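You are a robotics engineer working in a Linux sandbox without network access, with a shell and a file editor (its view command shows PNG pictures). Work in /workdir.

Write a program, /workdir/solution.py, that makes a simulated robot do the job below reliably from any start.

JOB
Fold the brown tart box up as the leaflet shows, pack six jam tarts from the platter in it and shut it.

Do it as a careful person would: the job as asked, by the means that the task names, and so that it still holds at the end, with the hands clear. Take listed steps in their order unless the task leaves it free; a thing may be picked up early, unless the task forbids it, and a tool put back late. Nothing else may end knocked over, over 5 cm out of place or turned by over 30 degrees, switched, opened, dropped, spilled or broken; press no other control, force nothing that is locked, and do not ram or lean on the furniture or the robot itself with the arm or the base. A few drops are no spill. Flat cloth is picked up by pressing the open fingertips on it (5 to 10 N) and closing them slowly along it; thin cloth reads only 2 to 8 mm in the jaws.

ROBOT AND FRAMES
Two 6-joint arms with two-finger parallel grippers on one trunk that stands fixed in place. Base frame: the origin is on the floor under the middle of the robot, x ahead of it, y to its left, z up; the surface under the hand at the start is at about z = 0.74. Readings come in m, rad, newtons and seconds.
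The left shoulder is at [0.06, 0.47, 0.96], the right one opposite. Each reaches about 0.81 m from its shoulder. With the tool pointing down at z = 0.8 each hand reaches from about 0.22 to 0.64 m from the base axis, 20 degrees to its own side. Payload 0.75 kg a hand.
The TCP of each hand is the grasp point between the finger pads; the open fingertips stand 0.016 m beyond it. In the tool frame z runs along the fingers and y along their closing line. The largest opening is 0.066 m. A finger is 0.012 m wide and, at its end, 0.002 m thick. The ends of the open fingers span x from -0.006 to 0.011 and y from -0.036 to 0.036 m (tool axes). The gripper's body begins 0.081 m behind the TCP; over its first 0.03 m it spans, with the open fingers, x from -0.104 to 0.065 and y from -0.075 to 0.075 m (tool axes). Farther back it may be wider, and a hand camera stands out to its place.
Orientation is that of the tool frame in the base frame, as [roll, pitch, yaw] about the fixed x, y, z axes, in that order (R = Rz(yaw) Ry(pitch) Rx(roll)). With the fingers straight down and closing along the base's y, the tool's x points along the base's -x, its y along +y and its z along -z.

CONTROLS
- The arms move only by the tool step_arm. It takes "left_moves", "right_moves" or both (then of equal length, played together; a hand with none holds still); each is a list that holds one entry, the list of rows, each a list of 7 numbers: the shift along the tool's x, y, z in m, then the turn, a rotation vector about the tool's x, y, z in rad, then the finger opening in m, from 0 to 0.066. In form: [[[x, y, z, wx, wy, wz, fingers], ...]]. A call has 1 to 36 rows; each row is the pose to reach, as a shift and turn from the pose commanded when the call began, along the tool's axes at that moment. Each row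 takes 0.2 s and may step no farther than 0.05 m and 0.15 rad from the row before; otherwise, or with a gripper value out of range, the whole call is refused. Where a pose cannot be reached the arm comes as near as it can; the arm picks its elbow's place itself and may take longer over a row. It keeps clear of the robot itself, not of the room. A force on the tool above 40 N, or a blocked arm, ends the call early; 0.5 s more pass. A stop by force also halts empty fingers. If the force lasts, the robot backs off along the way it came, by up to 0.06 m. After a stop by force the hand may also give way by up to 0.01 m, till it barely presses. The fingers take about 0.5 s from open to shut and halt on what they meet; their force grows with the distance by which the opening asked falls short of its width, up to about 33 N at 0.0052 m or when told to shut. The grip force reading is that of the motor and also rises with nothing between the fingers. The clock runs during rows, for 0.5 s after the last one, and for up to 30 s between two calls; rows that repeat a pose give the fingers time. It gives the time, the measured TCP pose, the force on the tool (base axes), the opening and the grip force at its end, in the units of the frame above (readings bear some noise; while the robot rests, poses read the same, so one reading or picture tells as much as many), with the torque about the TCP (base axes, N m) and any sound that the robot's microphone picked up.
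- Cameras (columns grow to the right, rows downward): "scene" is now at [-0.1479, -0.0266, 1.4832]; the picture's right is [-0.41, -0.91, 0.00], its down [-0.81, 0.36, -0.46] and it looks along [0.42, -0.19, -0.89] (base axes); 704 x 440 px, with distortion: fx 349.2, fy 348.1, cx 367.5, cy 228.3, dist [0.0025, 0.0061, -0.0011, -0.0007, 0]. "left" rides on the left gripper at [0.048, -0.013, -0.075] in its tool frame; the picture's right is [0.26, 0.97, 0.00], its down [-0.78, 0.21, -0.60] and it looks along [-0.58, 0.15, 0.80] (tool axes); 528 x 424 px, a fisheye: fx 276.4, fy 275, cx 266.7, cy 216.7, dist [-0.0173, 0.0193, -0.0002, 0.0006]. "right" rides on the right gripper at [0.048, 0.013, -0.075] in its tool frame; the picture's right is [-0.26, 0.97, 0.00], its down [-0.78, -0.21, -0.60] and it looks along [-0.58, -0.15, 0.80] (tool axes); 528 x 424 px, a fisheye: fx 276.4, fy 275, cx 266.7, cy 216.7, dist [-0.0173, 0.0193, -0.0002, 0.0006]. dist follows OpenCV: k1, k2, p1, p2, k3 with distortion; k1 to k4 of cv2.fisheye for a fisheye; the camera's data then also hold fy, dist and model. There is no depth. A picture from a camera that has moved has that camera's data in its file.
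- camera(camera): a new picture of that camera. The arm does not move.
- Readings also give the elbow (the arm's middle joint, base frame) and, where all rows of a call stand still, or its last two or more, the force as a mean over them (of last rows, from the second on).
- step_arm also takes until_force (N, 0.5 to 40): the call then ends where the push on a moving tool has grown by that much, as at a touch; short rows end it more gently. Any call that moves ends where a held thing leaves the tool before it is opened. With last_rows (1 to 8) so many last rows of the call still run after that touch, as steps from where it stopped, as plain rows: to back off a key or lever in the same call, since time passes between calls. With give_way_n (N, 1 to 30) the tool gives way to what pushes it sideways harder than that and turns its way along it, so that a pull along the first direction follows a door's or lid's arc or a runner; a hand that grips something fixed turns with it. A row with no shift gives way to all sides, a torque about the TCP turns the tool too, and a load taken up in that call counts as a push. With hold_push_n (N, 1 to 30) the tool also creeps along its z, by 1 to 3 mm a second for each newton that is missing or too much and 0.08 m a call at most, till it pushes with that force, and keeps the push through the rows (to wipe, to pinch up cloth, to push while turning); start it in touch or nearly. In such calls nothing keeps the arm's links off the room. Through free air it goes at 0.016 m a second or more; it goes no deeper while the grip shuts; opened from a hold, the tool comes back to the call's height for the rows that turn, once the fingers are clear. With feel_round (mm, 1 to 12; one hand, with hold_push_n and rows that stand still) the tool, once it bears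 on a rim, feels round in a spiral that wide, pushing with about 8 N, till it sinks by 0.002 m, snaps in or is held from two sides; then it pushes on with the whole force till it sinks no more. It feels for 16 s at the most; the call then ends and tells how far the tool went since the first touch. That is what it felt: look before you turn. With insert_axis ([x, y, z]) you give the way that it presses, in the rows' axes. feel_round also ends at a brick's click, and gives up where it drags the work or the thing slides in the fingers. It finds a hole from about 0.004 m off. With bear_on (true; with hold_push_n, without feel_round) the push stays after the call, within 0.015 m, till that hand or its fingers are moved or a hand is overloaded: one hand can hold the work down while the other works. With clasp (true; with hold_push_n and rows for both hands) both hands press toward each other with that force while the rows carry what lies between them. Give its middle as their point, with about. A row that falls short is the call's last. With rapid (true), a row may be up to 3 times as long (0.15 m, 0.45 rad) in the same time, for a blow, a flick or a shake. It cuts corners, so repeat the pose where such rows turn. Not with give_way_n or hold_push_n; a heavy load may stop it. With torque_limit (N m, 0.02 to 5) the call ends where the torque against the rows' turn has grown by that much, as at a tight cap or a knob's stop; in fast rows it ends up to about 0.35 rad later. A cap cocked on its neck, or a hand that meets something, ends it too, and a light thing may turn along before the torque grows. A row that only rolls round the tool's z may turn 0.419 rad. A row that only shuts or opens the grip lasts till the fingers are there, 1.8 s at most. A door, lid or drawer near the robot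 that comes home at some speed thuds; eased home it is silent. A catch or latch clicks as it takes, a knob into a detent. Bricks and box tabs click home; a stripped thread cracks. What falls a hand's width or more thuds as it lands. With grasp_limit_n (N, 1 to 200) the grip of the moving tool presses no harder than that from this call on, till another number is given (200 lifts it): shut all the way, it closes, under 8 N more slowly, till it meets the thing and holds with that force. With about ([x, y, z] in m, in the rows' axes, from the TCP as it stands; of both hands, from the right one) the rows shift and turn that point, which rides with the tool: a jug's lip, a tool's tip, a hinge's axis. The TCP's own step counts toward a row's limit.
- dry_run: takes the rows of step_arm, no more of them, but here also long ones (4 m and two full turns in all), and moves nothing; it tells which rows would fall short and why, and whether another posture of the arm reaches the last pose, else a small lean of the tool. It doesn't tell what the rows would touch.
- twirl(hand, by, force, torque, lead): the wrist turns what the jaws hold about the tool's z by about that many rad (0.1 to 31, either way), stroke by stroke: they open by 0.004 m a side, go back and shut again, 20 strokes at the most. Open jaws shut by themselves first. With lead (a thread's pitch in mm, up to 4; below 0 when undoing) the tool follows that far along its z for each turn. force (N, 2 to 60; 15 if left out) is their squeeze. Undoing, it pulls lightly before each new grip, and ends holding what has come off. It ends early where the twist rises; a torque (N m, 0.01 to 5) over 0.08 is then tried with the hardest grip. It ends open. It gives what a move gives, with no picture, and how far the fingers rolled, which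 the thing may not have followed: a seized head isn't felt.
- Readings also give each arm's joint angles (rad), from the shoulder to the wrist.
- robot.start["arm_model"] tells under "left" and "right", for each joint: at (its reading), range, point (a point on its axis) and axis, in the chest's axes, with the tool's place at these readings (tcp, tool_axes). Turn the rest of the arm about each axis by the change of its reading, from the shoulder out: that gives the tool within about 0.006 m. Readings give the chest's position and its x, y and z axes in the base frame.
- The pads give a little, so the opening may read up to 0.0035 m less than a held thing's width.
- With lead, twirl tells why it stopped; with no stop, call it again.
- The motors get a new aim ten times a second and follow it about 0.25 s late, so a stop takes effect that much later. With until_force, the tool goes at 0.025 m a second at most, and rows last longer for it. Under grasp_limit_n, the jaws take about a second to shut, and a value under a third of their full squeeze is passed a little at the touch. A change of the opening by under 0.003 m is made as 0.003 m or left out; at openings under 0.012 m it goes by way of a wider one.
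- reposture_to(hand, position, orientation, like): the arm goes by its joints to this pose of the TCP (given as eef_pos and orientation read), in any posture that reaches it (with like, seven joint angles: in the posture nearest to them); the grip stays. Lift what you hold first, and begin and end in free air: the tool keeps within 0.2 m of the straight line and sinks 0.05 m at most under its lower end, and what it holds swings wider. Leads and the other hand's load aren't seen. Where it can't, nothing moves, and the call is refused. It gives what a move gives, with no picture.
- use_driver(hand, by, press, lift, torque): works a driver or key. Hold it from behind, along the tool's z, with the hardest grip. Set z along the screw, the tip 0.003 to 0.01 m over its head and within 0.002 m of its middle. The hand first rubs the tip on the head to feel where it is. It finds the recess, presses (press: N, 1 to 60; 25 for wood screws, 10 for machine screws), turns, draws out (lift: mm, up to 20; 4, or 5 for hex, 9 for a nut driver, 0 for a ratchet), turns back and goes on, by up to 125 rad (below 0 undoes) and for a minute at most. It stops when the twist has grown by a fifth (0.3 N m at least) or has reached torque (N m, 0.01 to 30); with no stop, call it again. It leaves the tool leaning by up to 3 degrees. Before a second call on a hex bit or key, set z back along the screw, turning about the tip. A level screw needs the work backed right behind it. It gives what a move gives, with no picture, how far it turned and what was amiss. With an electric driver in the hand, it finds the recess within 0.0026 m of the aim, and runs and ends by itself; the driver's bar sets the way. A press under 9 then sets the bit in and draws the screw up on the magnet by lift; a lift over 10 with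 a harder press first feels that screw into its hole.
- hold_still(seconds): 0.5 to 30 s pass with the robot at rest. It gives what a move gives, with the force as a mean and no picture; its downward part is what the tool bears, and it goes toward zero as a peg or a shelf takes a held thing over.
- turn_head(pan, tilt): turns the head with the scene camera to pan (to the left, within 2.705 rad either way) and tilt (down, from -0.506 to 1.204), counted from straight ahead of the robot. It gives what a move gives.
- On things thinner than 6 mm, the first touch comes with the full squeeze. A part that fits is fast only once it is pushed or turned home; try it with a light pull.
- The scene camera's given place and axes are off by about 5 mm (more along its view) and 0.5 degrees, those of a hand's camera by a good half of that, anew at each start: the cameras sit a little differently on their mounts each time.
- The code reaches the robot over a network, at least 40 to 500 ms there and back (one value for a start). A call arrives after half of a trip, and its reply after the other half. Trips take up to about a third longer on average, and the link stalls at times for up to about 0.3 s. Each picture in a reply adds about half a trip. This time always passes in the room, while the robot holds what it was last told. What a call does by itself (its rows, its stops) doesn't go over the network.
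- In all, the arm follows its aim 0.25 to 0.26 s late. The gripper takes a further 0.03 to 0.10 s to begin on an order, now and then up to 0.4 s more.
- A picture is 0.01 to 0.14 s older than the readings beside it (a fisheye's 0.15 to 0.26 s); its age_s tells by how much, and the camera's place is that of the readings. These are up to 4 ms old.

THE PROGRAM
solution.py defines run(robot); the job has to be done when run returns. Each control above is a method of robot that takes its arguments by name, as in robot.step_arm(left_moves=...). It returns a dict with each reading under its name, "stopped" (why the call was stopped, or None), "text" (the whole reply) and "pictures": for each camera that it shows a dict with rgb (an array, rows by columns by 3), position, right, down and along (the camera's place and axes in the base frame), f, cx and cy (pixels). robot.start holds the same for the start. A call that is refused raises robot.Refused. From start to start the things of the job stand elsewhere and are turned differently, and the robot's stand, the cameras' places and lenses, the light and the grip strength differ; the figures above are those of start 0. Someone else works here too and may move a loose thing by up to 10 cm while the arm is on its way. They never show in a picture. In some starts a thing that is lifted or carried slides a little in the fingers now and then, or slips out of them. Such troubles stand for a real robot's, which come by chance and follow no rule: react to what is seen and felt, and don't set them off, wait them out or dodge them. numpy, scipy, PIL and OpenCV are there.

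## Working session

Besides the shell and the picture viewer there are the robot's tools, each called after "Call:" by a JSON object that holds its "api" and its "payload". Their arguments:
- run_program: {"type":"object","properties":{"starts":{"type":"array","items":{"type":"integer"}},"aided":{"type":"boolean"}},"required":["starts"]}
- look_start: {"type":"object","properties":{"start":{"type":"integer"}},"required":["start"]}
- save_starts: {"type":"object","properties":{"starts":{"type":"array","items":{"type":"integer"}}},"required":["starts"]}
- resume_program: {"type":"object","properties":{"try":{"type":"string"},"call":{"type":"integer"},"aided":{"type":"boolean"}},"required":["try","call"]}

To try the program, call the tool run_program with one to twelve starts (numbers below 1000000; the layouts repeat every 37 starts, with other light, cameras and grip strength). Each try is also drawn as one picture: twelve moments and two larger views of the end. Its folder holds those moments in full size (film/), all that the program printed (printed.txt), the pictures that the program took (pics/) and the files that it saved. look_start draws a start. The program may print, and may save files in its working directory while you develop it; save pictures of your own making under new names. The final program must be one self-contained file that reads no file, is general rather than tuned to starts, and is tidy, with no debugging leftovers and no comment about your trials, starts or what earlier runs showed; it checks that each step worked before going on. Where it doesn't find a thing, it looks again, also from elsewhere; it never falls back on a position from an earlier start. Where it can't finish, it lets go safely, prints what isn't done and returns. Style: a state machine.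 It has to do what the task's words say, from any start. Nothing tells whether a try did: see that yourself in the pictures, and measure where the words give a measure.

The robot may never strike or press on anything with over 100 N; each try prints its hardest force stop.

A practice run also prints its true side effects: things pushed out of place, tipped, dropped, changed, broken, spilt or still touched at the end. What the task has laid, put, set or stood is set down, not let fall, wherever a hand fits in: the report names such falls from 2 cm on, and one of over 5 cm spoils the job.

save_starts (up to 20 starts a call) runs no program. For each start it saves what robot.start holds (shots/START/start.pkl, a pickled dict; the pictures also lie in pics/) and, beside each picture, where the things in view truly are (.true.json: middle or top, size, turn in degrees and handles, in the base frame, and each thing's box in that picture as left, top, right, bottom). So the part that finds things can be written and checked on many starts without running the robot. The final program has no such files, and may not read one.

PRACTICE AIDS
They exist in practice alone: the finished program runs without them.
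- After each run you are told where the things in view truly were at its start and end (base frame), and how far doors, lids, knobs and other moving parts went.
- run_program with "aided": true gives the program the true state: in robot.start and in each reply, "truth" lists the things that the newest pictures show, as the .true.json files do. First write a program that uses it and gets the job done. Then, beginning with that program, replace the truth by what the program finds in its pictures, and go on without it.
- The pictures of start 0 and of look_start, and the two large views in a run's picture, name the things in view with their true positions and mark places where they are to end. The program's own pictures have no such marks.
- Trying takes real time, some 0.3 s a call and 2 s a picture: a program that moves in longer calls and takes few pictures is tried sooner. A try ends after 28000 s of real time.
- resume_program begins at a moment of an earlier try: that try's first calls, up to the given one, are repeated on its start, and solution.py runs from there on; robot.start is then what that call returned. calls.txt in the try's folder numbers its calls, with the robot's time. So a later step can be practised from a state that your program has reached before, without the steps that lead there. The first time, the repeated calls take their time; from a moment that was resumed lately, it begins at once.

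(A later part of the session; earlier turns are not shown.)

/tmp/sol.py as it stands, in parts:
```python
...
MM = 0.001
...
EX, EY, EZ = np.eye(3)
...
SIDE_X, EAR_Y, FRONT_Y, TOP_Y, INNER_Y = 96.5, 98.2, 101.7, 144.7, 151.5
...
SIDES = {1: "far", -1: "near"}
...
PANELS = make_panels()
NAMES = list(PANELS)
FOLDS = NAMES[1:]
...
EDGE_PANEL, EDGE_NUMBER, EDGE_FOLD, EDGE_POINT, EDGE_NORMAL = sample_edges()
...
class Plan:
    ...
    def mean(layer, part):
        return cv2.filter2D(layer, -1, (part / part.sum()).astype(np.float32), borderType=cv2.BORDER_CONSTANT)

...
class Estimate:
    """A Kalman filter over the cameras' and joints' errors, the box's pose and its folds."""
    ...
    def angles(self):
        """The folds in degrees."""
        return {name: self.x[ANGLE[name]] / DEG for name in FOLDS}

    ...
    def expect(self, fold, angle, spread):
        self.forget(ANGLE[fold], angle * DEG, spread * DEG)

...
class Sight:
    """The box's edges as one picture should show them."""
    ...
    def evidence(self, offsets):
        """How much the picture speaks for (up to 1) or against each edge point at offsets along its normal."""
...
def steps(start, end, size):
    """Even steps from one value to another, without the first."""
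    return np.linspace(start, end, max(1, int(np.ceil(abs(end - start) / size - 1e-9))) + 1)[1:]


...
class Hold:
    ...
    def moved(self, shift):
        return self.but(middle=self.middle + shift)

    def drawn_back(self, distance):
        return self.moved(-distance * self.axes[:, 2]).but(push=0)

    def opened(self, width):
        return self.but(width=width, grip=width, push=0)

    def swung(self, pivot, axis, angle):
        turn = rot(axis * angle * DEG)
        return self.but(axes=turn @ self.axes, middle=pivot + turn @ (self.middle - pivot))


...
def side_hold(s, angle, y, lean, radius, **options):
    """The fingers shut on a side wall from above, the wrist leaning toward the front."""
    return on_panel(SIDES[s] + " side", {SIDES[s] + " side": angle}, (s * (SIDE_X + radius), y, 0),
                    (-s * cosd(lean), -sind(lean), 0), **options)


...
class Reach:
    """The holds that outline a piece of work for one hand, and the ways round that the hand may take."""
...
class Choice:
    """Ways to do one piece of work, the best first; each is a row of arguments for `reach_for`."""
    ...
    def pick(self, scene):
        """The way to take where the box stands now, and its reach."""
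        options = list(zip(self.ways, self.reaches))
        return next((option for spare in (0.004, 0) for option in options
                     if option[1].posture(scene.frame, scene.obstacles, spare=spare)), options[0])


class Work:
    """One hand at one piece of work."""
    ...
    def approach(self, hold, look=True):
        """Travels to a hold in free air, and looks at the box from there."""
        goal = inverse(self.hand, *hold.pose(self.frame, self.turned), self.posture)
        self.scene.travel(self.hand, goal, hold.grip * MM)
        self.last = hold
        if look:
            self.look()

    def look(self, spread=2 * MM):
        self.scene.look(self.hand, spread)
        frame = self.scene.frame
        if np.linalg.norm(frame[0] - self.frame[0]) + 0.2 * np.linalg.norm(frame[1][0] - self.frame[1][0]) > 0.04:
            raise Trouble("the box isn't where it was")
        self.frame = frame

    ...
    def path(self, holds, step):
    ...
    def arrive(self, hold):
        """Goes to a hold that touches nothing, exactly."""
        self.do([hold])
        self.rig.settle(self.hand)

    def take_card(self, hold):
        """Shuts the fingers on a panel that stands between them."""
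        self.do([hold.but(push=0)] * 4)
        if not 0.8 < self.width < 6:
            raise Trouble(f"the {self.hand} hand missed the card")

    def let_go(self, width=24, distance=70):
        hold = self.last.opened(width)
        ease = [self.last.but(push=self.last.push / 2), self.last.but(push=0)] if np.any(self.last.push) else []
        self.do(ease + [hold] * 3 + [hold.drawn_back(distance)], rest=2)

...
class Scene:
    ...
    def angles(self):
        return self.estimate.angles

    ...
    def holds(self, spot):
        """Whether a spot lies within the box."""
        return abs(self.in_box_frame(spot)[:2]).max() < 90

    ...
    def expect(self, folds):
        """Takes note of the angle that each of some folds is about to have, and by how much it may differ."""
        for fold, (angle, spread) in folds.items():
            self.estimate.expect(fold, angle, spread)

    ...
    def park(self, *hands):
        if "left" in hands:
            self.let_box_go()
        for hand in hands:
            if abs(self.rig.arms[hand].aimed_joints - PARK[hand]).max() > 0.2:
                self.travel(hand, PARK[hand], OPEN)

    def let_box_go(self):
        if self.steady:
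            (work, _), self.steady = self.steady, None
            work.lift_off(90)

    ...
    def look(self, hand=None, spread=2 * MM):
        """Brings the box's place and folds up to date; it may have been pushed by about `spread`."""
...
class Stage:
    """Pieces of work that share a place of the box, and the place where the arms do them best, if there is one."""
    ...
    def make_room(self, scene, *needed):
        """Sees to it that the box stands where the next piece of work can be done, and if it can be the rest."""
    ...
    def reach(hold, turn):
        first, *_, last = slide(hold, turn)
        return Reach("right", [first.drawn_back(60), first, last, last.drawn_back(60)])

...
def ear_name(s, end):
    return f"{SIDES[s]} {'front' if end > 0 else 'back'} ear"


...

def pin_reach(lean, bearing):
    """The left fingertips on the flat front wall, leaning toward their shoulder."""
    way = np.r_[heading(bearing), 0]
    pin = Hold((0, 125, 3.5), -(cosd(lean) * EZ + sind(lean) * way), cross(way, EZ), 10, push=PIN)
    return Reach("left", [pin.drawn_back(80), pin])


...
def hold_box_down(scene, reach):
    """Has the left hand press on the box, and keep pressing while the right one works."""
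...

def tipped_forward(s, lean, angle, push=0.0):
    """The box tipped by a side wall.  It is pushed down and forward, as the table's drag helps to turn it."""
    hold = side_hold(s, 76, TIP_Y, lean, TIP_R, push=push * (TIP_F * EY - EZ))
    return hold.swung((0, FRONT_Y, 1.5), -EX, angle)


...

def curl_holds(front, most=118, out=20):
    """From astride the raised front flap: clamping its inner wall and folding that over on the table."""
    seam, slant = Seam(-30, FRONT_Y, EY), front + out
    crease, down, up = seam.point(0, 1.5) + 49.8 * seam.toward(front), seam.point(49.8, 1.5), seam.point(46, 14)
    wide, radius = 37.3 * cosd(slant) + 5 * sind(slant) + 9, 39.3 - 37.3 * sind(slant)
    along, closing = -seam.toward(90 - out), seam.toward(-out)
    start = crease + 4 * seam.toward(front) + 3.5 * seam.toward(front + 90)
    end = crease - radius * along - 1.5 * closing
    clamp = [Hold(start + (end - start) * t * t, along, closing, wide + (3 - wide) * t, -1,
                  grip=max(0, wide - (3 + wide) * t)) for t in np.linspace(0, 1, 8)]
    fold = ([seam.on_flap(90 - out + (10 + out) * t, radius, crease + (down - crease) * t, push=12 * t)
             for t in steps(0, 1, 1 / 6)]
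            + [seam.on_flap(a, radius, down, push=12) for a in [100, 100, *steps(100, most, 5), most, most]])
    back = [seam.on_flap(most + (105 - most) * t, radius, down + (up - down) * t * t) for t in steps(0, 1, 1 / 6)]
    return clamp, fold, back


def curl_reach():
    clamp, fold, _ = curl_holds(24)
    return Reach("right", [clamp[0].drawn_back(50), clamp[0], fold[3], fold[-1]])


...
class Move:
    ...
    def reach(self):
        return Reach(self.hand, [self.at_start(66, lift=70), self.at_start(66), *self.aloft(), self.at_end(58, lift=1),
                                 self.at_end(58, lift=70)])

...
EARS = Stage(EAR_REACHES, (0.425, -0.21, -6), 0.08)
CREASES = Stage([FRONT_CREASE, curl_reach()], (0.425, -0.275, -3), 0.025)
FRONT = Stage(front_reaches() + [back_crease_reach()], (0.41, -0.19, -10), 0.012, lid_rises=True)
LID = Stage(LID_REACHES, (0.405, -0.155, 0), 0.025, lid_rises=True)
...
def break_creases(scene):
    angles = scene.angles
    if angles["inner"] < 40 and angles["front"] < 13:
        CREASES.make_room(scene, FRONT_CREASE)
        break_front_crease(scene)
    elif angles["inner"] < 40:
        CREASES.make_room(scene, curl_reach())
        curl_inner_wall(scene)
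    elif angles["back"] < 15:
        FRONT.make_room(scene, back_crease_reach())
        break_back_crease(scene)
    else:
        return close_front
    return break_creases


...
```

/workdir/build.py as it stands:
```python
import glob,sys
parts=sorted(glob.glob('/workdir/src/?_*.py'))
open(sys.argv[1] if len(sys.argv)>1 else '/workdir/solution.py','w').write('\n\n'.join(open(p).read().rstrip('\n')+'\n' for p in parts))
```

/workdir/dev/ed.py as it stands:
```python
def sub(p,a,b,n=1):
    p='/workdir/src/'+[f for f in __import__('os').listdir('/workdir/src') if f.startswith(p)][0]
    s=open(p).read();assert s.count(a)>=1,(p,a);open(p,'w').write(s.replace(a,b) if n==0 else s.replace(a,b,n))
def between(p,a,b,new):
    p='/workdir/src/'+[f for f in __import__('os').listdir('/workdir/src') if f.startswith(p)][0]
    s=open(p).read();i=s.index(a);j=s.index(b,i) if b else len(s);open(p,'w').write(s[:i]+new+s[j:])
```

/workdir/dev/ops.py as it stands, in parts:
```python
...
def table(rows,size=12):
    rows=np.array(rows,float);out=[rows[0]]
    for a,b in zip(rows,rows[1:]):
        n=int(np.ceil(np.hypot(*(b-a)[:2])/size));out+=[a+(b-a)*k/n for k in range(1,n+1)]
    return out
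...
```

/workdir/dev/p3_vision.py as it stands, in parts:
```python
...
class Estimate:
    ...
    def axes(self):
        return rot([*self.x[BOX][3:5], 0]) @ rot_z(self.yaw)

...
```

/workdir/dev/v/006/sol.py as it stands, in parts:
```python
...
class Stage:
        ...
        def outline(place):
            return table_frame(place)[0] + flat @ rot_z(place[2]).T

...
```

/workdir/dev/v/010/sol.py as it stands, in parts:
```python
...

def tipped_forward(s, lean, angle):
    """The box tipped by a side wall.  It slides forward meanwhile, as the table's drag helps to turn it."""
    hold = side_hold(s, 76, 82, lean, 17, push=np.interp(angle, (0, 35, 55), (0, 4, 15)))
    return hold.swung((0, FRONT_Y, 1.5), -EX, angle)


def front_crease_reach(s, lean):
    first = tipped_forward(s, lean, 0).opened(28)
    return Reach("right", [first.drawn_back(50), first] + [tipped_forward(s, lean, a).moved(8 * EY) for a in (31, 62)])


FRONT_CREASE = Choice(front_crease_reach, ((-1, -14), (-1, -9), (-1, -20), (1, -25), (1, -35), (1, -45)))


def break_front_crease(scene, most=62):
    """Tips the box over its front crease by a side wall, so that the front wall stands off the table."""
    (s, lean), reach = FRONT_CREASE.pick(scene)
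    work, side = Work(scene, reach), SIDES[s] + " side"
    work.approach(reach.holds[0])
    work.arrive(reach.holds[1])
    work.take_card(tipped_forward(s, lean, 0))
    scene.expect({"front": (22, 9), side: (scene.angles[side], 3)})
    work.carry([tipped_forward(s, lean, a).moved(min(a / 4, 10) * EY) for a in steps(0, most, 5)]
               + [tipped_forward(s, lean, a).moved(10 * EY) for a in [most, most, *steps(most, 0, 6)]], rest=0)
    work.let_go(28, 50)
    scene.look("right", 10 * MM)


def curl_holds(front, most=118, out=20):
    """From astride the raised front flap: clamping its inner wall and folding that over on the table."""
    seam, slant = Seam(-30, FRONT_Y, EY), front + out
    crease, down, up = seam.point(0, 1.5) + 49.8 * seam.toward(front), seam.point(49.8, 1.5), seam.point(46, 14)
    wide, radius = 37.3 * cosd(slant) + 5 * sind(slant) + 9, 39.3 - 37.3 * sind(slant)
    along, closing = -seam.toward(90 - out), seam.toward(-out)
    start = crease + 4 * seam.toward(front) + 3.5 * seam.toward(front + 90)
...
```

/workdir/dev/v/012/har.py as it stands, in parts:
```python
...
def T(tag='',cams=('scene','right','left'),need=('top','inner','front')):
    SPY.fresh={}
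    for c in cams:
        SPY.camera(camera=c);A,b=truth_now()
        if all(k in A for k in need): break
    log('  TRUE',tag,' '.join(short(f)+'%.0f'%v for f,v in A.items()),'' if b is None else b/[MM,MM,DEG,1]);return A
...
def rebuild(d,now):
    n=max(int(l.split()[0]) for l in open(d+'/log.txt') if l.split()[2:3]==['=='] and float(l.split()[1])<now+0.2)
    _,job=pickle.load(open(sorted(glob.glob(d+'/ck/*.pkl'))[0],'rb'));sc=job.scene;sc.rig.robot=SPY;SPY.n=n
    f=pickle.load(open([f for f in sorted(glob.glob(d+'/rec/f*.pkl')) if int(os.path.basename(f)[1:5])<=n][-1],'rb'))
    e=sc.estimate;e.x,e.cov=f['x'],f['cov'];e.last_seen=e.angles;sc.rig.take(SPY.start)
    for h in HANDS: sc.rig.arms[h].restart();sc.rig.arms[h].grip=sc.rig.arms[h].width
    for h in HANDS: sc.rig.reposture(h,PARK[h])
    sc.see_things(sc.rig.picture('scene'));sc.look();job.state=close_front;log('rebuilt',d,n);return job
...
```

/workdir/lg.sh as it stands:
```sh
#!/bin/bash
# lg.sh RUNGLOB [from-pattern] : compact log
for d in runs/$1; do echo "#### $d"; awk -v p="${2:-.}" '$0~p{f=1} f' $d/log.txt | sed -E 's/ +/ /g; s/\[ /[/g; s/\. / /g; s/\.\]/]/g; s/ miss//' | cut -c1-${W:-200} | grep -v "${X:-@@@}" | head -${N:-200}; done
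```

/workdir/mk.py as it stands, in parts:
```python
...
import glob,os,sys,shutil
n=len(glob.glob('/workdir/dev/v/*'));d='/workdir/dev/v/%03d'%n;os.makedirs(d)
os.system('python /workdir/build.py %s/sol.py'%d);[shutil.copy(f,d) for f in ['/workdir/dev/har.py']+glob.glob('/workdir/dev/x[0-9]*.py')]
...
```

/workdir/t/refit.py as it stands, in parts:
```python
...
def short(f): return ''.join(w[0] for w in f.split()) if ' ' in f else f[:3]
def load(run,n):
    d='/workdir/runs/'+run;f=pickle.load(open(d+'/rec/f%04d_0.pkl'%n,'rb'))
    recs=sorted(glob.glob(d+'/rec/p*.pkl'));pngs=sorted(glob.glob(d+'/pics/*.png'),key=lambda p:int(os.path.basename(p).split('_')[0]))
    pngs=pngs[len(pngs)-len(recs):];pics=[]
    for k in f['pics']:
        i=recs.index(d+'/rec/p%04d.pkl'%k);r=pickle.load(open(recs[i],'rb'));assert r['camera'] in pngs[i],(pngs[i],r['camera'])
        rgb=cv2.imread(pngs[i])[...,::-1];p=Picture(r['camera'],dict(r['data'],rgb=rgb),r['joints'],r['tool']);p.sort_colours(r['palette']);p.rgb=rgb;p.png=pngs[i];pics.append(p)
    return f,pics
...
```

```bash
cd /workdir; python - <<'E'
import sys;sys.path.insert(0,'/workdir/dev')
from ed import *
between('k','def tipped_forward','def curl_holds','''def tipped_forward(s, lean, angle):
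    """The fingers on a side wall of the tipped box.  It turns between them, so that they stay nearly upright."""
    hold = side_hold(s, 76, -40, np.interp(angle, (0, 50), (lean, -30)), 27).swung((0, FRONT_Y, 1.5), -EX, angle)
    return hold.moved(10 * hold.axes[:, 2])


def front_crease_reach(s, lean):
    first = tipped_forward(s, lean, 0).opened(28)
    return Reach("right", [first.drawn_back(50), first] + [tipped_forward(s, lean, a) for a in (27, 54)])


FRONT_CREASE = Choice(front_crease_reach, ((-1, 5), (-1, -8), (1, -10), (1, -25)))
PIN_CREASE = Choice(pin_reach, [(lean, bearing, 118) for bearing in (112, 97) for lean in (28, 35, 42)])


def break_front_crease(scene, most=54):
    """Tips the box up by a side wall while the front wall is held down, so that this then stands off the table."""
    hold_box_down(scene, PIN_CREASE.pick(scene)[1])
    (s, lean), reach = FRONT_CREASE.pick(scene)
    work, side = Work(scene, reach), SIDES[s] + " side"
    work.approach(reach.holds[0])
    work.arrive(reach.holds[1])
    work.take_card(tipped_forward(s, lean, 0))
    scene.expect({"front": (20, 9), "top": (2, 3), side: (scene.angles[side], 3),
                  **{ear_name(k, 1): (scene.angles[ear_name(k, 1)], 4) for k in SIDES}})
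    work.carry([tipped_forward(s, lean, a) for a in [*steps(0, most, 4), most, *steps(most, 24, 5)]], 14)
    scene.let_box_go()
    work.carry([tipped_forward(s, lean, a) for a in steps(24, 0, 4)], 14)
    work.let_go(28, 50)
    scene.park("left")
    scene.look("right", 6 * MM)


''')
sub('k','''def pin_reach(lean, bearing):''','''def pin_reach(lean, bearing, y=125):''')
sub('k','''Hold((0, 125, 3.5), -(cosd''','''Hold((0, y, 3.5), -(cosd''')
sub('o','''CREASES = Stage([FRONT_CREASE, curl_reach()], (0.425, -0.275, -3), 0.025)
''','''TIPPING = Stage([PIN_CREASE, FRONT_CREASE], (0.425, -0.21, -2), 0.08)
CURL = Stage([curl_reach()], (0.425, -0.275, -3), 0.025)
''')
sub('o','''        CREASES.make_room(scene, FRONT_CREASE)
''','''        TIPPING.make_room(scene)
''')
sub('o','''        CREASES.make_room(scene, curl_reach())
''','''        CURL.make_room(scene)
''')
E
cat > dev/x21.py <<'E'
import sol,har
from sol import *
def spy():
    oc=Work.carry
    def carry(self,holds,*a,**k):
        if len(holds)>16:
            n=len(holds)-7
            for part in (holds[:5],holds[5:10],holds[10:n+1],holds[n+1:]): oc(self,part,*a,**k);har.T('',cams=('scene',),need=('front',))
        else: oc(self,holds,*a,**k);har.T('',cams=('scene',),need=('front',))
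    Work.carry=carry
E
python mk.py "job.state is not break_creases or job.runs[job.state]>1" "import x21;x21.spy()"
```

```text
/workdir/dev/v/013
```

Call:
{"api": "resume_program", "payload": {"try": "147_start8", "call": 251, "aided": true}}

```text
start 8: the program ran to its end; ended at 446 s after 57 calls; force stops 0; side effects: none; picture: runs/150_start8/film.png
truly, at the start (base frame, m): brown tart box middle [0.434, -0.112, 0.741], turned 176.0 degrees; jam tart middle [0.464, 0.348, 0.761], turned 64.0 degrees; brown tart box inside top [0.434, -0.113, 0.743], turned 176.0 degrees; jam tart middle [0.493, 0.266, 0.761], turned 40.0 degrees; jam tart middle [0.381, 0.322, 0.761], turned 100.0 degrees; jam tart middle [0.52, 0.179, 0.761], turned 54.0 degrees; jam tart middle [0.411, 0.234, 0.761], turned 24.0 degrees; jam tart middle [0.44, 0.156, 0.761], turned 66.0 degrees; brown tart box right side middle [0.316, -0.104, 0.741], turned to 0.0 degrees (shut 90.0, open 0.0); brown tart box right front ear middle [0.324, 0.021, 0.741], turned to 0.0 degrees (shut 90.0, open 0.0); platter middle [0.451, 0.251, 0.745], turned 19.0 degrees; brown tart box front wall middle [0.441, 0.011, 0.741], turned to -0.0 degrees (shut 90.0, open 0.0); brown tart box wall top middle [0.443, 0.036, 0.741], turned to 0.0 degrees (shut 90.0, open 0.0); brown tart box inner wall middle [0.444, 0.061, 0.741], turned to 0.0 degrees (shut 90.0, open 0.0); brown tart box right back ear middle [0.309, -0.227, 0.741], turned to 0.0 degrees (shut 90.0, open 0.0); brown tart box back wall middle [0.426, -0.235, 0.741], turned to -0.0 degrees (shut 90.0, open 0.0)
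truly, at the end (base frame, m): brown tart box middle [0.421, -0.284, 0.742], turned 176.0 degrees; jam tart middle [0.464, 0.348, 0.761], turned 64.0 degrees; brown tart box inside top [0.421, -0.286, 0.743], turned 176.0 degrees; jam tart middle [0.493, 0.266, 0.761], turned 40.0 degrees; jam tart middle [0.381, 0.322, 0.761], turned 100.0 degrees; jam tart middle [0.52, 0.179, 0.761], turned 54.0 degrees; jam tart middle [0.411, 0.234, 0.761], turned 24.0 degrees; jam tart middle [0.44, 0.156, 0.761], turned 66.0 degrees; brown tart box inner wall middle [0.432, -0.129, 0.775], turned to 55.5 degrees (shut 90.0, open 0.0); brown tart box wall top middle [0.432, -0.138, 0.754], turned to 3.0 degrees (shut 90.0, open 0.0); brown tart box right front ear middle [0.348, -0.168, 0.77], turned to 63.7 degrees (shut 90.0, open 0.0); brown tart box front wall middle [0.43, -0.162, 0.747], turned to 14.9 degrees (shut 90.0, open 0.0); brown tart box left front ear middle [0.51, -0.18, 0.77], turned to 62.6 degrees (shut 90.0, open 0.0); brown tart box right side middle [0.317, -0.277, 0.762], turned to 69.2 degrees (shut 90.0, open 0.0); brown tart box left side middle [0.525, -0.292, 0.762], turned to 69.3 degrees (shut 90.0, open 0.0); brown tart box right back ear middle [0.333, -0.378, 0.77], turned to 86.5 degrees (shut 90.0, open 0.0)
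truly, parts that move: brown tart box right side turns from 90 (shut) to 0 (open) degrees: 0 at the start, 0 to 76.2 on the way, 69.2 at the end; brown tart box right front ear turns from 90 (shut) to 0 (open) degrees: 0 at the start, 0 to 77 on the way, 63.7 at the end; brown tart box front wall turns from 90 (shut) to 0 (open) degrees: -0 at the start, -0 to 52.6 on the way, 14.9 at the end; brown tart box wall top turns from 90 (shut) to 0 (open) degrees: 0 at the start, 0 to 15.1 on the way, 3 at the end; brown tart box inner wall turns from 90 (shut) to 0 (open) degrees: 0 at the start, 0 to 86.7 on the way, 55.5 at the end; brown tart box right back ear turns from 90 (shut) to 0 (open) degrees: 0 at the start, 0 to 86.7 on the way, 86.5 at the end; brown tart box back wall turns from 90 (shut) to 0 (open) degrees: -0 at the start, -2.6 to 0.1 on the way, -0 at the end; brown tart box right lid wing turns from 90 (shut) to 0 (open) degrees: 0 at the start, 0 to 0 on the way, 0 at the end
```

```bash
cd /workdir; N=90 W=170 ./lg.sh "150_start8"
```

```text
#### runs/150_start8
 251 366.1 resumed /workdir/runs/148_start8/ck/0251_366.1_break_creases.pkl 366.1
 251 366.1 == break_creases
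 251 366.1 > break_front_crease
 251 366.1 > hold_box_down
 254 370.8 fit sl [100 88] at [409.8 -212.1 -7.1] err [-0.2 0.9 -0.1] fs70 ffe63/63 fbe85 ns69/69 nfe63/64 nbe86/87
 255 373.1 do l hold_box_down 1875 [-1 -0.2 -1.4] w 10.1/10 sq 0 F [-5 6 0]
 260 378.6 do l hold_box_down 1876 [-0.5 -0.3 2 ] w 10.1/10 sq 0 F [-1 2 22]
 263 381.8 fit sr [99 82] at [410.1 -212.5 -7.2] err [-0.9 1.5 -0.2] fs70/70 ffe63/63 fbe85/85 ns70/69 nfe63/64 nbe86/87
 264 384.0 do r break_front_crease 1947 [-1.2 -1.1 -0.7] w 28.0/28 sq 0 F [0 -0 1]
 268 388.7 do r take_card 1351 [-0.2 -0.6 -0.1] w 2.2/0 sq 20 F [2 1 6]
 269 390.4 do r break_front_crease 1951 [0.7 -2.8 -1 ] w 2.2/0 sq 12 F [1 -1 -6]
 270 390.4 TRUE fro18 top0 ns75 inn-0 nbe87 nfe64 ffe63 bac-3 [412 -209 -7 18]
 271 392.3 do r break_front_crease 1951 [1.2 -6.8 -2.2] w 2.2/0 sq 12 F [-2 -8 1]
 272 392.3 TRUE fro36 top0 ns76 inn-0 nbe87 nfe68 ffe63 bac-3 fs70 [413 -195 -7 36]
 273 394.2 do r break_front_crease 1951 [1.5 -4.9 0.8] w 2.2/0 sq 12 F [-2 -7 3]
 274 394.2 TRUE fro53 top0 ns76 inn-0 nbe87 nfe77 ffe69 bac-3 fs64 [416 -175 -7 53]
 275 396.2 do r break_front_crease 1951 [0.6 -0.1 2.5] w 2.2/0 sq 12 F [2 3 -2]
 276 396.2 TRUE fro25 top0 ns75 inn-0 nbe87 nfe64 ffe63 bac-3 fs64 [412 -205 -7 25]
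 277 398.5 do l lift_off 1362 [0.6 -1.2 0.8] w 10.1/10 sq 0 F [4 -5 -1]
 278 400.5 do r break_front_crease 1953 [-0.8 1.7 1.1] w 2.2/0 sq 12 F [-1 1 6]
 279 400.5 TRUE ns75 nbe87 inn-0 top0 fro24 nfe64 ffe63 bac-0 [411 -215 -8 0]
 280 404.0 do r let_go 1358 [-0.8 -0.3 -0.4] w 28.3/28 sq 0 F [0 0 -2]
 283 408.6 fit sr [100 79] at [409.9 -213.5 -8.4] err [-1.1 1.5 -0.4] fro23/24 fs69 ffe60 fbe85/85 ns70/69 nfe63/64 nbe86/87
 283 408.6 == break_creases
 283 408.6 > move_box [425 -275 -52.4]
 286 413.1 fit sr [100 36] at [409.9 -214 -8.3] err [-1.1 1 -0.3] fro23/24 fs69/64* ffe59/63 fbe85/85 ns70 nfe63 nbe86/87
 286 413.1 fit s [100] at [409.8 -213.4 -8.4] err [-1.2 1.6 -0.4] fro22/24 fs69/64* ffe59/63 fbe85/85 ns70 nfe63 nbe86/87
 287 415.6 do r move_box 1641 [-1.9 0.8 -1.9] w 25.2/26 sq 0 F [-2 -0 1]
 290 419.4 do r take_card 1351 [-1.2 -0.2 0.8] w 2.2/0 sq 20 F [0 -0 0]
 291 421.3 do r move_box 1644 [-1.7 1.1 0.3] w 2.2/0 sq 20 F [-6 -1 3]
 292 421.3 TRUE fs69 fbe85 ffe63 bac0 fro23 nbe87 top0 fw0 [424 -273 -4 0]
 293 423.8 do r let_go 1358 [0.4 -0.7 1.2] w 26.0/26 sq 0 F [1 0 -2]
 295 423.8 fit sr [99 61] at [423.3 -271.9 -4.2] err [-0.7 1.1 -0.2] fro22/23 top3 fs69/69 ffe59/63 fbe85/85 ns70 nfe63 nbe86/87
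 295 423.8 > curl_inner_wall
 298 429.8 fit sr [87 89] at [423.6 -271.6 -4.3] err [-0.4 1.4 -0.3] fro23/23 fs69/69 ffe60/63 fbe85 ns69/69 nfe63/64 nbe86/87
 299 431.8 do r curl_inner_wall 1985 [0.2 2 -2 ] w 40.0/40 sq 0 F [0 1 2]
 304 438.5 do r curl_inner_wall 1987 [1.5 1.6 6.7] w 3.1/0 sq 20 F [3 5 2]
 305 443.1 do r curl_inner_wall 1989 [1.5 1.6 3.4] w 2.2/0 sq 21 F [-0 0 0]
 306 445.6 do r let_go 1358 [0.3 -2.2 -2.6] w 22.1/22 sq 0 F [2 2 -2]
 308 445.6 fit sr [100 94] at [420.2 -283.3 -4.1] err [-0.8 0.7 -0.1] fro14/15 top1/3 inn57/56 fs69/69 ffe61/63 fbe85 ns69/69 nfe63/64 nbe86/86
 308 445.6 == break_creases
 308 445.6 stopped by harness
```

```bash
cd /workdir; python - <<'E'
import sys;sys.path.insert(0,'/workdir/dev')
from ed import *
sub('k','def break_front_crease(scene, most=54)','def break_front_crease(scene, most=52)')
sub('k','for a in (27, 54)])','for a in (26, 52)])')
E
X="take_card\|let_go\|move_box 16" N=150 W=190 ./lg.sh "147_start2" "crease_side" | awk 'NR>18' | head -110; cat t/refit.py
```

```text
 131 186.3 do r pinch_up 1787 [0.2 -1.9 0.5] w 55.3/46 sq 6 F [-0 -1 15]
 132 188.3 do r pinch_up 1789 [-0.1 -0.9 -0.3] w 65.3/66 sq 0 F [0 0 -2]
 134 188.3 fit sr [100 97] at [425.8 -207.3 -6 ] err [10.8 -0.3 -0 ] fbe19/21 ns68 nbe6/6
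 134 188.3 == raise_sides
 134 188.3 > pinch_up 1 -1 lever
 137 192.8 fit sr [100 97] at [426.1 -208.2 -6.1] err [11.1 -1.2 -0.1] fbe20/21 ns68 nbe6/6
 138 195.2 do r pinch_up 1775 [0.9 1.5 -1.2] w 58.2/59 sq 0 F [-4 -1 2]
 141 199.8 do r pinch_up 1777 [-1.6 -1.4 -0.3] w 54.3/46 sq 9 F [2 -0 17]
 142 202.7 do r pinch_up 1780 [0.4 -2.7 -0.5] w 44.9/43 sq 6 F [5 1 12]
 143 204.3 do r pinch_up 1783 [-0.2 -2 -2.6] w 32.6/33 sq 0 F [-2 -3 18]
 144 205.7 do r pinch_up 1787 [-4.1 -1.8 -1 ] w 24.4/24 sq 0 F [-3 -1 12]
 145 207.8 do r pinch_up 1789 [-0 2.3 -0.2] w 44.7/45 sq 0 F [-0 0 -2]
 147 207.8 fit sr [99 99] at [423.6 -207.3 -6.4] err [11.6 -1.3 -0.4] fs4/4 fbe19/20 ns68 nbe6/6
 147 207.8 == raise_sides
 147 207.8 > pinch_up 1 -1 lever
 150 210.6 fit sr [100 96] at [423.3 -207 -6.4] err [11.3 -1 -0.4] fs4/4 fbe19/20 ns68 nbe6/6
 151 212.7 do r pinch_up 1775 [-0.9 0.6 1.4] w 58.8/59 sq 0 F [-4 -1 1]
 154 217.4 do r pinch_up 1777 [-2.1 -1.9 -0.2] w 54.5/46 sq 9 F [1 0 22]
 155 220.1 do r pinch_up 1780 [-0.8 -2.5 -1.2] w 42.8/44 sq 0 F [-2 -0 20]
 156 221.7 do r pinch_up 1783 [2.1 -2.2 -1.9] w 30.3/31 sq 0 F [2 1 14]
 157 223.2 do r pinch_up 1787 [-3 -2.2 -0.9] w 22.0/21 sq 0 F [-2 -2 12]
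 158 225.3 do r pinch_up 1789 [1.9 1.4 1.3] w 42.6/42 sq 0 F [0 0 -2]
 160 225.3 fit sr [100 98] at [423.1 -206.8 -6.5] err [11.1 -0.8 -0.5] fs5/5 fbe19/20 ns68 nbe6/6
 160 225.3 == raise_sides
 160 225.3 > pinch_up 1 -1 lever
 163 228.0 fit sr [100 96] at [422.9 -206.8 -6.5] err [10.9 -0.8 -0.5] fs5/5 fbe19/20 ns68 nbe6/6
 164 230.2 do r pinch_up 1775 [-0.5 0.4 1.3] w 58.6/59 sq 0 F [-4 -1 2]
 166 233.8 do r pinch_up 1777 [-0.9 -0.2 -0.1] w 52.6/46 sq 9 F [-1 0 21]
 167 236.9 do r pinch_up 1780 [3 -0.7 0.3] w 44.7/42 sq 5 F [5 2 15]
 168 239.0 do r pinch_up 1783 [5.2 -2 0.8] w 39.6/33 sq 4 F [7 0 14]
 169 240.5 ! step_arm ['stopped in row 3 (right hand): the held thing left the tool; the commanded pose is now the measured one']
 169 240.5 do r pinch_up 1787 [-5.2 -1.4 1.3] w 29.6/31 sq 0 F [-2 -0 4]
 170 242.9 do r pinch_up 1789 [0.3 -0.5 0.1] w 51.7/52 sq 0 F [-0 -0 -2]
 172 242.9 fit sr [100 98] at [414.3 -204.7 -7.6] err [11.3 -1.7 -0.6] fs9/8 fbe20/19 ns68 nbe6/6
 172 242.9 == raise_sides
 172 242.9 > pinch_up 1 -1 lever
 175 245.6 fit sr [100 98] at [414.5 -204.7 -7.5] err [11.5 -1.7 -0.5] fs9/8 fbe20/19 ns68 nbe6/6
 176 248.1 do r pinch_up 1775 [0.3 -0 1.2] w 58.8/58 sq 0 F [-4 -2 0]
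 181 254.9 do r pinch_up 1777 [-0.8 -0.9 0.1] w 51.7/45 sq 8 F [-1 -1 23]
 182 257.5 do r pinch_up 1780 [2.4 -2 0.4] w 44.6/41 sq 6 F [6 2 16]
 183 259.6 do r pinch_up 1783 [5.4 -2.8 1.3] w 40.6/33 sq 3 F [7 1 15]
 184 261.1 do r pinch_up 1787 [-2.6 -5.2 -2.9] w 37.1/32 sq 4 F [1 -2 10]
 185 263.1 do r pinch_up 1789 [0.4 -1 -0.4] w 52.3/53 sq 0 F [0 -0 -2]
 187 263.1 fit sr [100 97] at [407.4 -201.3 -8.4] err [11.4 -1.3 -0.4] fs16/15 fbe22/21 ns68 nbe6/6
 187 263.1 == raise_sides
 187 263.1 > pinch_up 1 -1 wall
 190 265.9 fit sr [100 97] at [407.1 -200.9 -8.4] err [11.1 -0.9 -0.4] fs16/15 fbe21/21 ns68 nbe6/6
 191 268.1 do r pinch_up 1775 [-2.1 -1.4 -1.4] w 60.2/59 sq 0 F [-3 -2 1]
 195 273.7 do r pinch_up 1777 [-0.3 0.9 0.4] w 51.0/46 sq 10 F [0 -1 21]
 196 276.0 do r pinch_up 1780 [1 0.6 0.7] w 47.5/40 sq 9 F [-1 -0 23]
 197 277.6 do r pinch_up 1783 [4.6 -0.3 0 ] w 38.2/36 sq 5 F [8 3 14]
 198 279.0 do r pinch_up 1787 [0.5 -0.7 1.7] w 38.5/29 sq 6 F [2 1 12]
 199 281.0 do r pinch_up 1789 [-0.2 0.5 -0.1] w 50.7/50 sq 0 F [0 0 -2]
 201 281.0 fit sr [100 96] at [399.8 -200.4 -8.7] err [11.8 -1.4 0.3] fs28/28 fbe21/21 ns68 nbe6/6
 201 281.0 == raise_sides
 201 281.0 > pinch_up 1 -1 wall
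 204 284.1 fit sr [100 97] at [399.2 -200.2 -8.7] err [11.2 -1.2 0.3] fs29/28 fbe21/21 ns68 nbe6/6
 205 286.6 do r pinch_up 1775 [-1.4 -2.2 -0.9] w 55.6/56 sq 0 F [-2 -1 1]
 208 291.2 do r pinch_up 1777 [-1.4 0.2 0.2] w 46.5/43 sq 8 F [-2 -1 22]
 209 293.8 do r pinch_up 1780 [1.5 -0.3 0.1] w 37.7/36 sq 5 F [3 1 17]
 210 295.4 do r pinch_up 1783 [5.6 -1.2 1 ] w 31.1/26 sq 6 F [6 2 16]
 211 296.8 do r pinch_up 1787 [-0.5 -2 0.9] w 30.0/22 sq 3 F [-2 -1 16]
 212 298.8 do r pinch_up 1789 [-0.9 0.4 -1.7] w 42.6/43 sq 0 F [-0 0 -2]
 214 298.8 fit sr [100 99] at [393.8 -200.1 -8.8] err [11.8 -1.1 0.2] fs39/38 fbe20/21 ns68 nbe6/6
 214 298.8 == raise_sides
 214 298.8 > crease_side 1 -1
 217 302.1 fit sr [100 98] at [393.4 -200.3 -8.8] err [11.4 -1.3 0.2] fs39/38 fbe22/21 ns68 nbe6/6
 218 304.4 do r crease_side 1811 [-2.6 0.5 -1.7] w 47.6/48 sq 0 F [1 -1 1]
 222 310.1 do r crease_side 1813 [2.4 -1.3 0.3] w 4.2/0 sq 9 F [4 2 -1]
 223 313.5 do r crease_side 1818 [1.8 0.5 4 ] w 3.9/0 sq 8 F [1 0 8]
 224 316.1 do r crease_side 1819 [-1.1 -1.1 -0.3] w 2.9/0 sq 4 F [-4 -1 1]
 227 318.6 fit sr [100 99] at [390.6 -204.3 -7.9] err [10.6 -2.3 0.1] fs67/67 fbe9/8 ns69/65 nbe6/6
 227 318.6 == raise_sides
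 227 318.6 == fold_ears
 227 318.6 > sweep_ear -1 -1
 230 325.0 fit sr [99 100] at [390.7 -203.4 -7.7] err [10.7 -1.4 0.3] fs67/67 fbe9/8 ns69/65 nbe6/6
 231 327.3 do r sweep_ear 1845 [-2.7 -3.2 0.4] w 65.9/65 sq 0 F [-0 1 2]
 236 336.7 ! step_arm ['stopped in row 24 (right hand): the force on the tool passed its limit at 44 N (the readings are from after the stop); the commanded pose is now the measured on']
 236 336.7 do r sweep_ear 1847 [4.8 10.9 -0 ] w 20.3/60 sq 0 F [-1 -0 5]
 236 336.7 PRINT Trying again, as the right hand was stopped (stopped in row 24 (right hand): the force on the tool passed its limit at 44 N (the readings are from after the stop); the comma
 240 341.4 fit s [100] at [389.8 -192.8 -8.4] err [9.8 -1.8 0.6] fs67/67 fbe9/8 ns68/59* nbe2/56*
 240 341.4 == fold_ears
 240 341.4 > sweep_ear -1 -1
 243 345.4 fit sr [100 86] at [390.3 -192.5 -8.4] err [10.3 -1.5 0.6] fs66/67 fbe9/8 ns69/59* nbe2/56*
 244 347.6 do r sweep_ear 1845 [-1.9 -0.6 0.3] w 65.1/65 sq 0 F [1 0 1]
 247 355.5 ! step_arm ['stopped in row 27 (right hand): the force on the tool passed its limit at 42 N (the readings are from after the stop); the commanded pose is now the measured on']
 247 355.5 do r sweep_ear 1847 [4.5 9.5 1 ] w 27.7/60 sq 0 F [-0 -0 0]
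 247 355.5 PRINT Trying again, as the right hand was stopped (stopped in row 27 (right hand): the force on the tool passed its limit at 42 N (the readings are from after the stop); the comma
 251 360.1 fit s [100] at [389.2 -185.9 -8.8] err [9.2 -0.9 0.2] fs66/67 fbe9/8 ns67/56* nbe3/60*
 251 360.1 == fold_ears
 251 360.1 > sweep_ear -1 -1
 254 363.8 fit sr [99 85] at [389.7 -185.8 -8.9] err [9.7 -0.8 0.1] fs65/67 fbe9/8 ns67/56* nbe2/60*
 255 366.1 do r sweep_ear 1845 [-0.3 -2.2 -1.4] w 65.7/65 sq 0 F [1 1 1]
 257 373.6 do r sweep_ear 1847 [0.3 4 0 ] w 60.1/60 sq 0 F [1 1 16]
 258 375.6 do r sweep_ear 1849 [-0.7 0.8 1.6] w 60.5/60 sq 0 F [-0 0 -2]
 260 375.6 fit sr [99 85] at [391.7 -177.1 -9.6] err [9.7 -1.1 0.4] fs65/66 fbe9/8 ns65/54* nbe55/60*
 260 375.6 == fold_ears
 260 375.6 > move_box [425 -210 -104.7]
 263 381.4 fit sr [100 89] at [393.2 -176.3 -9.7] err [11.2 -0.3 0.3] fs65/66 fbe9/8 ns65 nbe55/60*
 273 393.6 fit sr [100 90] at [425.9 -210.6 -6.4] err [11.9 0.4 -0.4] fs65/65 fbe9/8 ns64 nfe-3 nbe55/60
 273 393.6 > sweep_ear -1 1
 277 400.7 fit sr [100 72] at [424.1 -212.3 -6.2] err [10.1 -1.3 -0.2] fs65/65 fbe9 ns64/54* nbe56/60
 278 402.9 do r sweep_ear 1845 [-3.2 5.9 2.6] w 66.0/65 sq 0 F [-1 1 3]
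 283 413.4 do r sweep_ear 1847 [-0.2 -8.5 0.4] w 60.5/60 sq 1 F [-4 -6 23]
 284 415.4 do r sweep_ear 1849 [0.8 -2.4 -0.1] w 60.1/60 sq 0 F [1 -0 -2]
 286 415.4 fit sr [82 70] at [432.3 -226.6 -8.8] err [10.3 -0.6 0.2] fs65/65 fbe8 ns64/30* nfe62/-2* nbe56/60
 286 415.4 == fold_ears
 286 415.4 > sweep_ear 1 1
 289 419.5 fit sr [86 100] at [433.2 -226.8 -9 ] err [11.2 -0.8 -0 ] fs65/65 fbe8/8 ns64/30* nfe62/-2* nbe56
 290 422.1 do r sweep_ear 1845 [1.1 -4 -0 ] w 65.1/65 sq 0 F [0 -0 1]
"""python refit.py RUN n [n..] : replays Scene.match on recorded fits"""
from common import *
import sol
def short(f): return ''.join(w[0] for w in f.split()) if ' ' in f else f[:3]
def load(run,n):
    d='/workdir/runs/'+run;f=pickle.load(open(d+'/rec/f%04d_0.pkl'%n,'rb'))
    recs=sorted(glob.glob(d+'/rec/p*.pkl'));pngs=sorted(glob.glob(d+'/pics/*.png'),key=lambda p:int(os.path.basename(p).split('_')[0]))
    pngs=pngs[len(pngs)-len(recs):];pics=[]
    for k in f['pics']:
        i=recs.index(d+'/rec/p%04d.pkl'%k);r=pickle.load(open(recs[i],'rb'));assert r['camera'] in pngs[i],(pngs[i],r['camera'])
        rgb=cv2.imread(pngs[i])[...,::-1];p=Picture(r['camera'],dict(r['data'],rgb=rgb),r['joints'],r['tool']);p.sort_colours(r['palette']);p.rgb=rgb;p.png=pngs[i];pics.append(p)
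    return f,pics
def show(fit,e,f):
    A,T=e.angles,f['T'];b=f['box']
    print('  ',(fit.agreement()*100).round(),'err',None if b is None else (e.place-b[:3])/[MM,MM,DEG],' '.join(short(k)+'%.0f'%A[k]+('/%.0f'%T[k] if k in T else '')+('*' if k in T and abs(T[k]-A[k])>5 else '') for k in FOLDS if abs(A[k])>2.5 or abs(T.get(k,0))>2.5))
if __name__=='__main__':
    ofit=Fit.__init__
    for n in map(int,sys.argv[2:]):
        f,pics=load(sys.argv[1],n);sc=Scene.__new__(Scene);e=sc.estimate=Estimate();e.x,e.cov=(a.copy() for a in f['prior'])
        for p in pics: e.place_camera(p)
        def init(s,*a): ofit(s,*a);show(s,e,f)
        Fit.__init__=init;print(n,[p.png[-14:] for p in pics]);fit=sc.match(pics);print(' result');fit and show(fit,e,f)
```

```bash
cd /workdir; cat t/common.py; W=150 N=30 X="do r" ./lg.sh "147_start2" | head -22; for r in runs/147_start*; do echo $r $(grep -c "\*" $r/log.txt) $(grep " fit " $r/log.txt | sed -n 25p | sed -E 's/.*err (\[[^]]*\]).*/\1/'); done
```

```text
import os,sys,pickle,glob,time,json
os.system('python /workdir/build.py /workdir/t/sol.py');sys.path.insert(0,'/workdir/t')
from sol import *
np.set_printoptions(precision=1,suppress=True,linewidth=220)
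TN={'left side':'far side','right side':'near side','left front ear':'far front ear','right front ear':'near front ear','left back ear':'far back ear','right back ear':'near back ear','front wall':'front','wall top':'top','inner wall':'inner','back wall':'back','lid':'lid','lid flap':'flap','left lid wing':'far wing','right lid wing':'near wing'}
def overlay(rgb,sight,s=1.5,crop=True):
    p=sight.picture
    if p.camera=='scene': s*=2
    im=cv2.resize(np.array(rgb),None,fx=s,fy=s,interpolation=cv2.INTER_CUBIC)
    for u,m,o in zip(sight.pixels,sight.strength,sight.outline):
        cv2.circle(im,tuple(int(round(a)) for a in (u+.5)*s-.5),1,((0,0,255) if o else (0,255,255)) if m>.15 else (255,255,255) if m==0 else (255,0,0),-1)
    if p.camera=='scene':
        c=(np.median(sight.pixels,0)*s).astype(int);w,h=int(264*s/2),int(212*s/2)
        im=cv2.copyMakeBorder(im,h,h,w,w,0)[c[1]:c[1]+2*h,c[0]:c[0]+2*w][h//2:h//2+h,w//2:w//2+w]
    return im
def grid(ims,cols,out='/tmp/m.png'):
    h=max(i.shape[0] for i in ims);w=max(i.shape[1] for i in ims);W=np.zeros((h*((len(ims)+cols-1)//cols),w*cols,3),np.uint8)
    for k,i in enumerate(ims): W[h*(k//cols):h*(k//cols)+i.shape[0],w*(k%cols):w*(k%cols)+i.shape[1]]=i
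    cv2.imwrite(out,W[...,::-1])
#### runs/147_start2
 0 0.0 == survey
 6 8.1 fit s [100] at [374.9 -239.9 2.3] err [10.9 8.1 0.3] 
 6 8.1 == learn_right_arm
 6 8.1 > calibrate right
 9 10.8 fit sr [100 94] at [373.5 -244.6 2.1] err [9.5 3.4 0.1] 
 12 13.8 fit sr [100 88] at [374.4 -245.4 2.2] err [10.4 2.6 0.2] 
 15 17.8 fit sr [100 100] at [375.6 -249 2.3] err [11.6 -1 0.3] 
 15 17.8 < calibrate 3
 17 21.0 > move_box [405.6 -249 40.4]
 20 26.2 fit sr [99 95] at [375.3 -249.5 2.3] err [11.3 -1.5 0.3] 
 29 36.7 fit sr [100 100] at [403.4 -246.6 0.5] err [11.4 -1.6 -0.5] 
 29 36.7 > calibrate right
 32 40.2 fit sr [100 93] at [402.5 -246.6 0.5] err [10.5 -1.6 -0.5] 
 35 44.6 fit sr [100 98] at [403.5 -246.1 0.6] err [11.5 -1.1 -0.4] 
 38 49.9 fit sr [100 96] at [403.2 -246.5 0.6] err [11.2 -1.5 -0.4] 
 41 54.1 fit sr [100 89] at [403.5 -246.2 0.6] err [11.5 -1.2 -0.4] 
 41 54.1 < calibrate 4
 41 54.1 == raise_sides
 41 54.1 > pinch_up -1 -1 ear
 44 58.0 fit sr [100 96] at [403.7 -245.7 0.6] err [11.7 -0.7 -0.4] 
 53 72.2 fit sr [100 90] at [404.3 -246.1 0.4] err [11.3 -1.1 0.4] nbe17/20
runs/147_start10 5 [-0.1 -5.3 0.1]
runs/147_start11 3 [5.8 2.1 0.7]
runs/147_start12 8 [-0.8 0.9 -0.3]
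runs/147_start13 9 [-4.5 2.2 0.8]
runs/147_start19 23 [5.6 5.7 0.8]
runs/147_start2 57 [11.1 -1.2 -0.1]
runs/147_start33 0 [-4.7 -3.1 -0.5]
runs/147_start34 4 [-7. 1.2 -0. ]
runs/147_start4 11 [-6.2 0.8 -0.1]
runs/147_start6 28 [-6.9 -2.7 -1. ]
runs/147_start7 5 [-4.1 -4.1 0.1]
runs/147_start8 29 [-1. 2.4 -0.1]
```

```bash
cd /workdir/t; python ../build.py /workdir/t/sol.py; cat > panels.py <<'E'
from refit import *
import sys,re
def one(run):
    out=[];d='/workdir/runs/'+run
    ns=sorted({int(os.path.basename(f)[1:5]) for f in glob.glob(d+'/rec/f*.pkl')})
    for n in ns:
        try: f,pics=load(run,n)
        except Exception as ex: continue
        f=pickle.load(open(sorted(glob.glob(d+'/rec/f%04d_*.pkl'%n))[0],'rb'))
        e=Estimate();e.x,e.cov=f['x'].copy(),f['cov'].copy()
        rows={}
        for p in pics:
            s=Sight(e,p)
            if not len(s.index): continue
            w=np.clip(2.0+0*s.distance,0,9) if p.camera=='scene' else np.clip(1.5*MM*p.focal[0]/s.distance,2.3,6)
            ev=s.evidence(np.linspace(-1,1,11)*w[:,None]).max(1)
            for k in FOLDS:
                m=(EDGE_PANEL[s.index]==NAMES.index(k))&(ev!=0)
                rows[k,p.camera=='scene']=(ev[m],s.outline[m],s.crease[m],s.weight[m])
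        out.append((run,n,[p.camera for p in pics],e.angles,f['T'],rows))
    return out
if __name__=='__main__':
    from multiprocessing import Pool
    runs=['147_start%d'%k for k in (2,8,10,13,19,4)]
    with Pool(2) as P: R=sum(P.map(one,runs),[])
    pickle.dump(R,open('/tmp/panels.pkl','wb'));print(len(R))
E
time OMP_NUM_THREADS=1 python panels.py
```

```text
540
real	0m24.176s
user	0m38.248s
sys	0m2.138s
```

```bash
cd /workdir/t; cat > panels2.py <<'E'
from refit import *
R=pickle.load(open('/tmp/panels.pkl','rb'))
def chain_err(k,A,T):
    errs=[]
    while k!='floor':
        if k in T: errs.append(abs(A[k]-T[k]))
        elif not errs: return None
        k=PANELS[k].parent
    return max(errs)
for name,sel in (('outline',lambda o,c:o),('cut',lambda o,c:~c)):
  for scene in (False,True):
    good=[];bad=[]
    for run,n,cams,A,T,rows in R:
        for k in FOLDS:
            if (k,scene) not in rows or k=='top': continue
            e=chain_err(k,A,T)
            if e is None: continue
            ev,o,c,w=rows[k,scene];m=sel(o,c)
            if m.sum()<8: continue
            sh=(ev[m]>0.15).mean()
            (bad if e>9 else good if e<4 else []).append((sh,run[9:],n,short(k),round(A[k]),round(T[k]),int(m.sum())))
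    g=np.array([x[0] for x in good]);b=np.array([x[0] for x in bad])
    print(name,'scene' if scene else 'hand',len(g),len(b));bins=[0,.1,.2,.3,.4,.5,.6,.8,1.01]
    print('  good',np.histogram(g,bins)[0]);print('  bad ',np.histogram(b,bins)[0])
    if not scene:
        print('  low good',[(round(x[0],2),)+x[1:] for x in sorted(good)[:14]]);print('  high bad',[(round(x[0],2),)+x[1:] for x in sorted(bad)[::-1][:14]])
E
python panels2.py | sed 's/np.float64//g'
```

```text
outline hand 1756 30
  good [  19   10   26   13   13   21  102 1552]
  bad  [18  5  3  0  1  0  0  3]
  low good [((0.0), '10', 12, 'bac', 0, 0, 8), ((0.0), '10', 26, 'ffe', 0, 0, 16), ((0.0), '10', 436, 'fs', 89, 89, 8), ((0.0), '10', 449, 'fla', -14, -14, 15), ((0.0), '10', 460, 'ns', 89, 89, 17), ((0.0), '13', 12, 'bac', 0, 0, 8), ((0.0), '13', 499, 'fs', 89, 89, 8), ((0.0), '13', 526, 'ns', 89, 89, 19), ((0.0), '19', 12, 'bac', 0, 0, 8), ((0.0), '19', 276, 'fro', 0, 0, 8), ((0.0), '19', 478, 'fw', 0, 0, 26), ((0.0), '2', 41, 'ffe', 0, 0, 8), ((0.0), '2', 286, 'fro', 0, 1, 8), ((0.0), '4', 12, 'bac', 0, 0, 8)]
  high bad [((1.0), '4', 343, 'inn', 129, 124, 32), ((1.0), '19', 513, 'inn', 129, 124, 31), ((0.98), '13', 420, 'inn', 56, 42, 42), ((0.47), '2', 277, 'nfe', -2, 0, 15), ((0.22), '2', 345, 'nfe', 59, -1, 9), ((0.22), '2', 338, 'nfe', 59, -1, 9), ((0.22), '10', 214, 'nbe', 0, 60, 9), ((0.15), '2', 318, 'ns', 65, 30, 39), ((0.13), '2', 335, 'nfe', 59, -1, 15), ((0.13), '2', 330, 'nfe', 59, -1, 15), ((0.11), '2', 254, 'nbe', 2, 60, 9), ((0.11), '2', 243, 'nbe', 2, 56, 9), ((0.08), '2', 254, 'ns', 67, 56, 13), ((0.08), '2', 243, 'ns', 69, 59, 13)]
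outline scene 2747 60
  good [   6    2    5   35    7    4   20 2668]
  bad  [39  0  0  0  1  2  0 18]
cut hand 2160 104
  good [  24   13   37   42   32   84  330 1598]
  bad  [46 47  7  0  0  0  0  4]
  low good [((0.0), '10', 12, 'bac', 0, 0, 8), ((0.0), '10', 372, 'fbe', 85, 85, 8), ((0.0), '10', 436, 'fs', 89, 89, 8), ((0.0), '10', 460, 'ns', 89, 89, 17), ((0.0), '13', 12, 'bac', 0, 0, 8), ((0.0), '13', 499, 'fs', 89, 89, 8), ((0.0), '13', 526, 'ns', 89, 89, 19), ((0.0), '19', 12, 'bac', 0, 0, 8), ((0.0), '19', 478, 'fw', 0, 0, 26), ((0.0), '2', 41, 'fro', 0, 0, 9), ((0.0), '2', 298, 'fbe', 8, 8, 17), ((0.0), '4', 12, 'bac', 0, 0, 8), ((0.0), '4', 45, 'fro', 0, 0, 8), ((0.0), '4', 92, 'fro', 0, 0, 8)]
  high bad [((1.0), '13', 420, 'nfe', 65, 59, 16), ((0.98), '13', 420, 'inn', 56, 42, 48), ((0.94), '19', 513, 'inn', 129, 124, 33), ((0.91), '4', 343, 'inn', 129, 124, 35), ((0.29), '2', 277, 'nfe', -2, 0, 24), ((0.28), '2', 260, 'nbe', 55, 60, 25), ((0.26), '2', 330, 'nfe', 59, -1, 27), ((0.22), '8', 368, 'nfe', 63, 49, 27), ((0.22), '2', 335, 'nfe', 59, -1, 27), ((0.22), '2', 321, 'nfe', 60, -1, 27), ((0.2), '2', 345, 'nfe', 59, -1, 10), ((0.19), '8', 361, 'nfe', 63, 49, 27), ((0.19), '19', 378, 'nfe', 65, 55, 27), ((0.19), '19', 375, 'nfe', 65, 55, 27)]
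cut scene 3212 171
  good [  50   39   23   72   69  242  418 2299]
  bad  [69 13 14  8  5  4 49  9]
```

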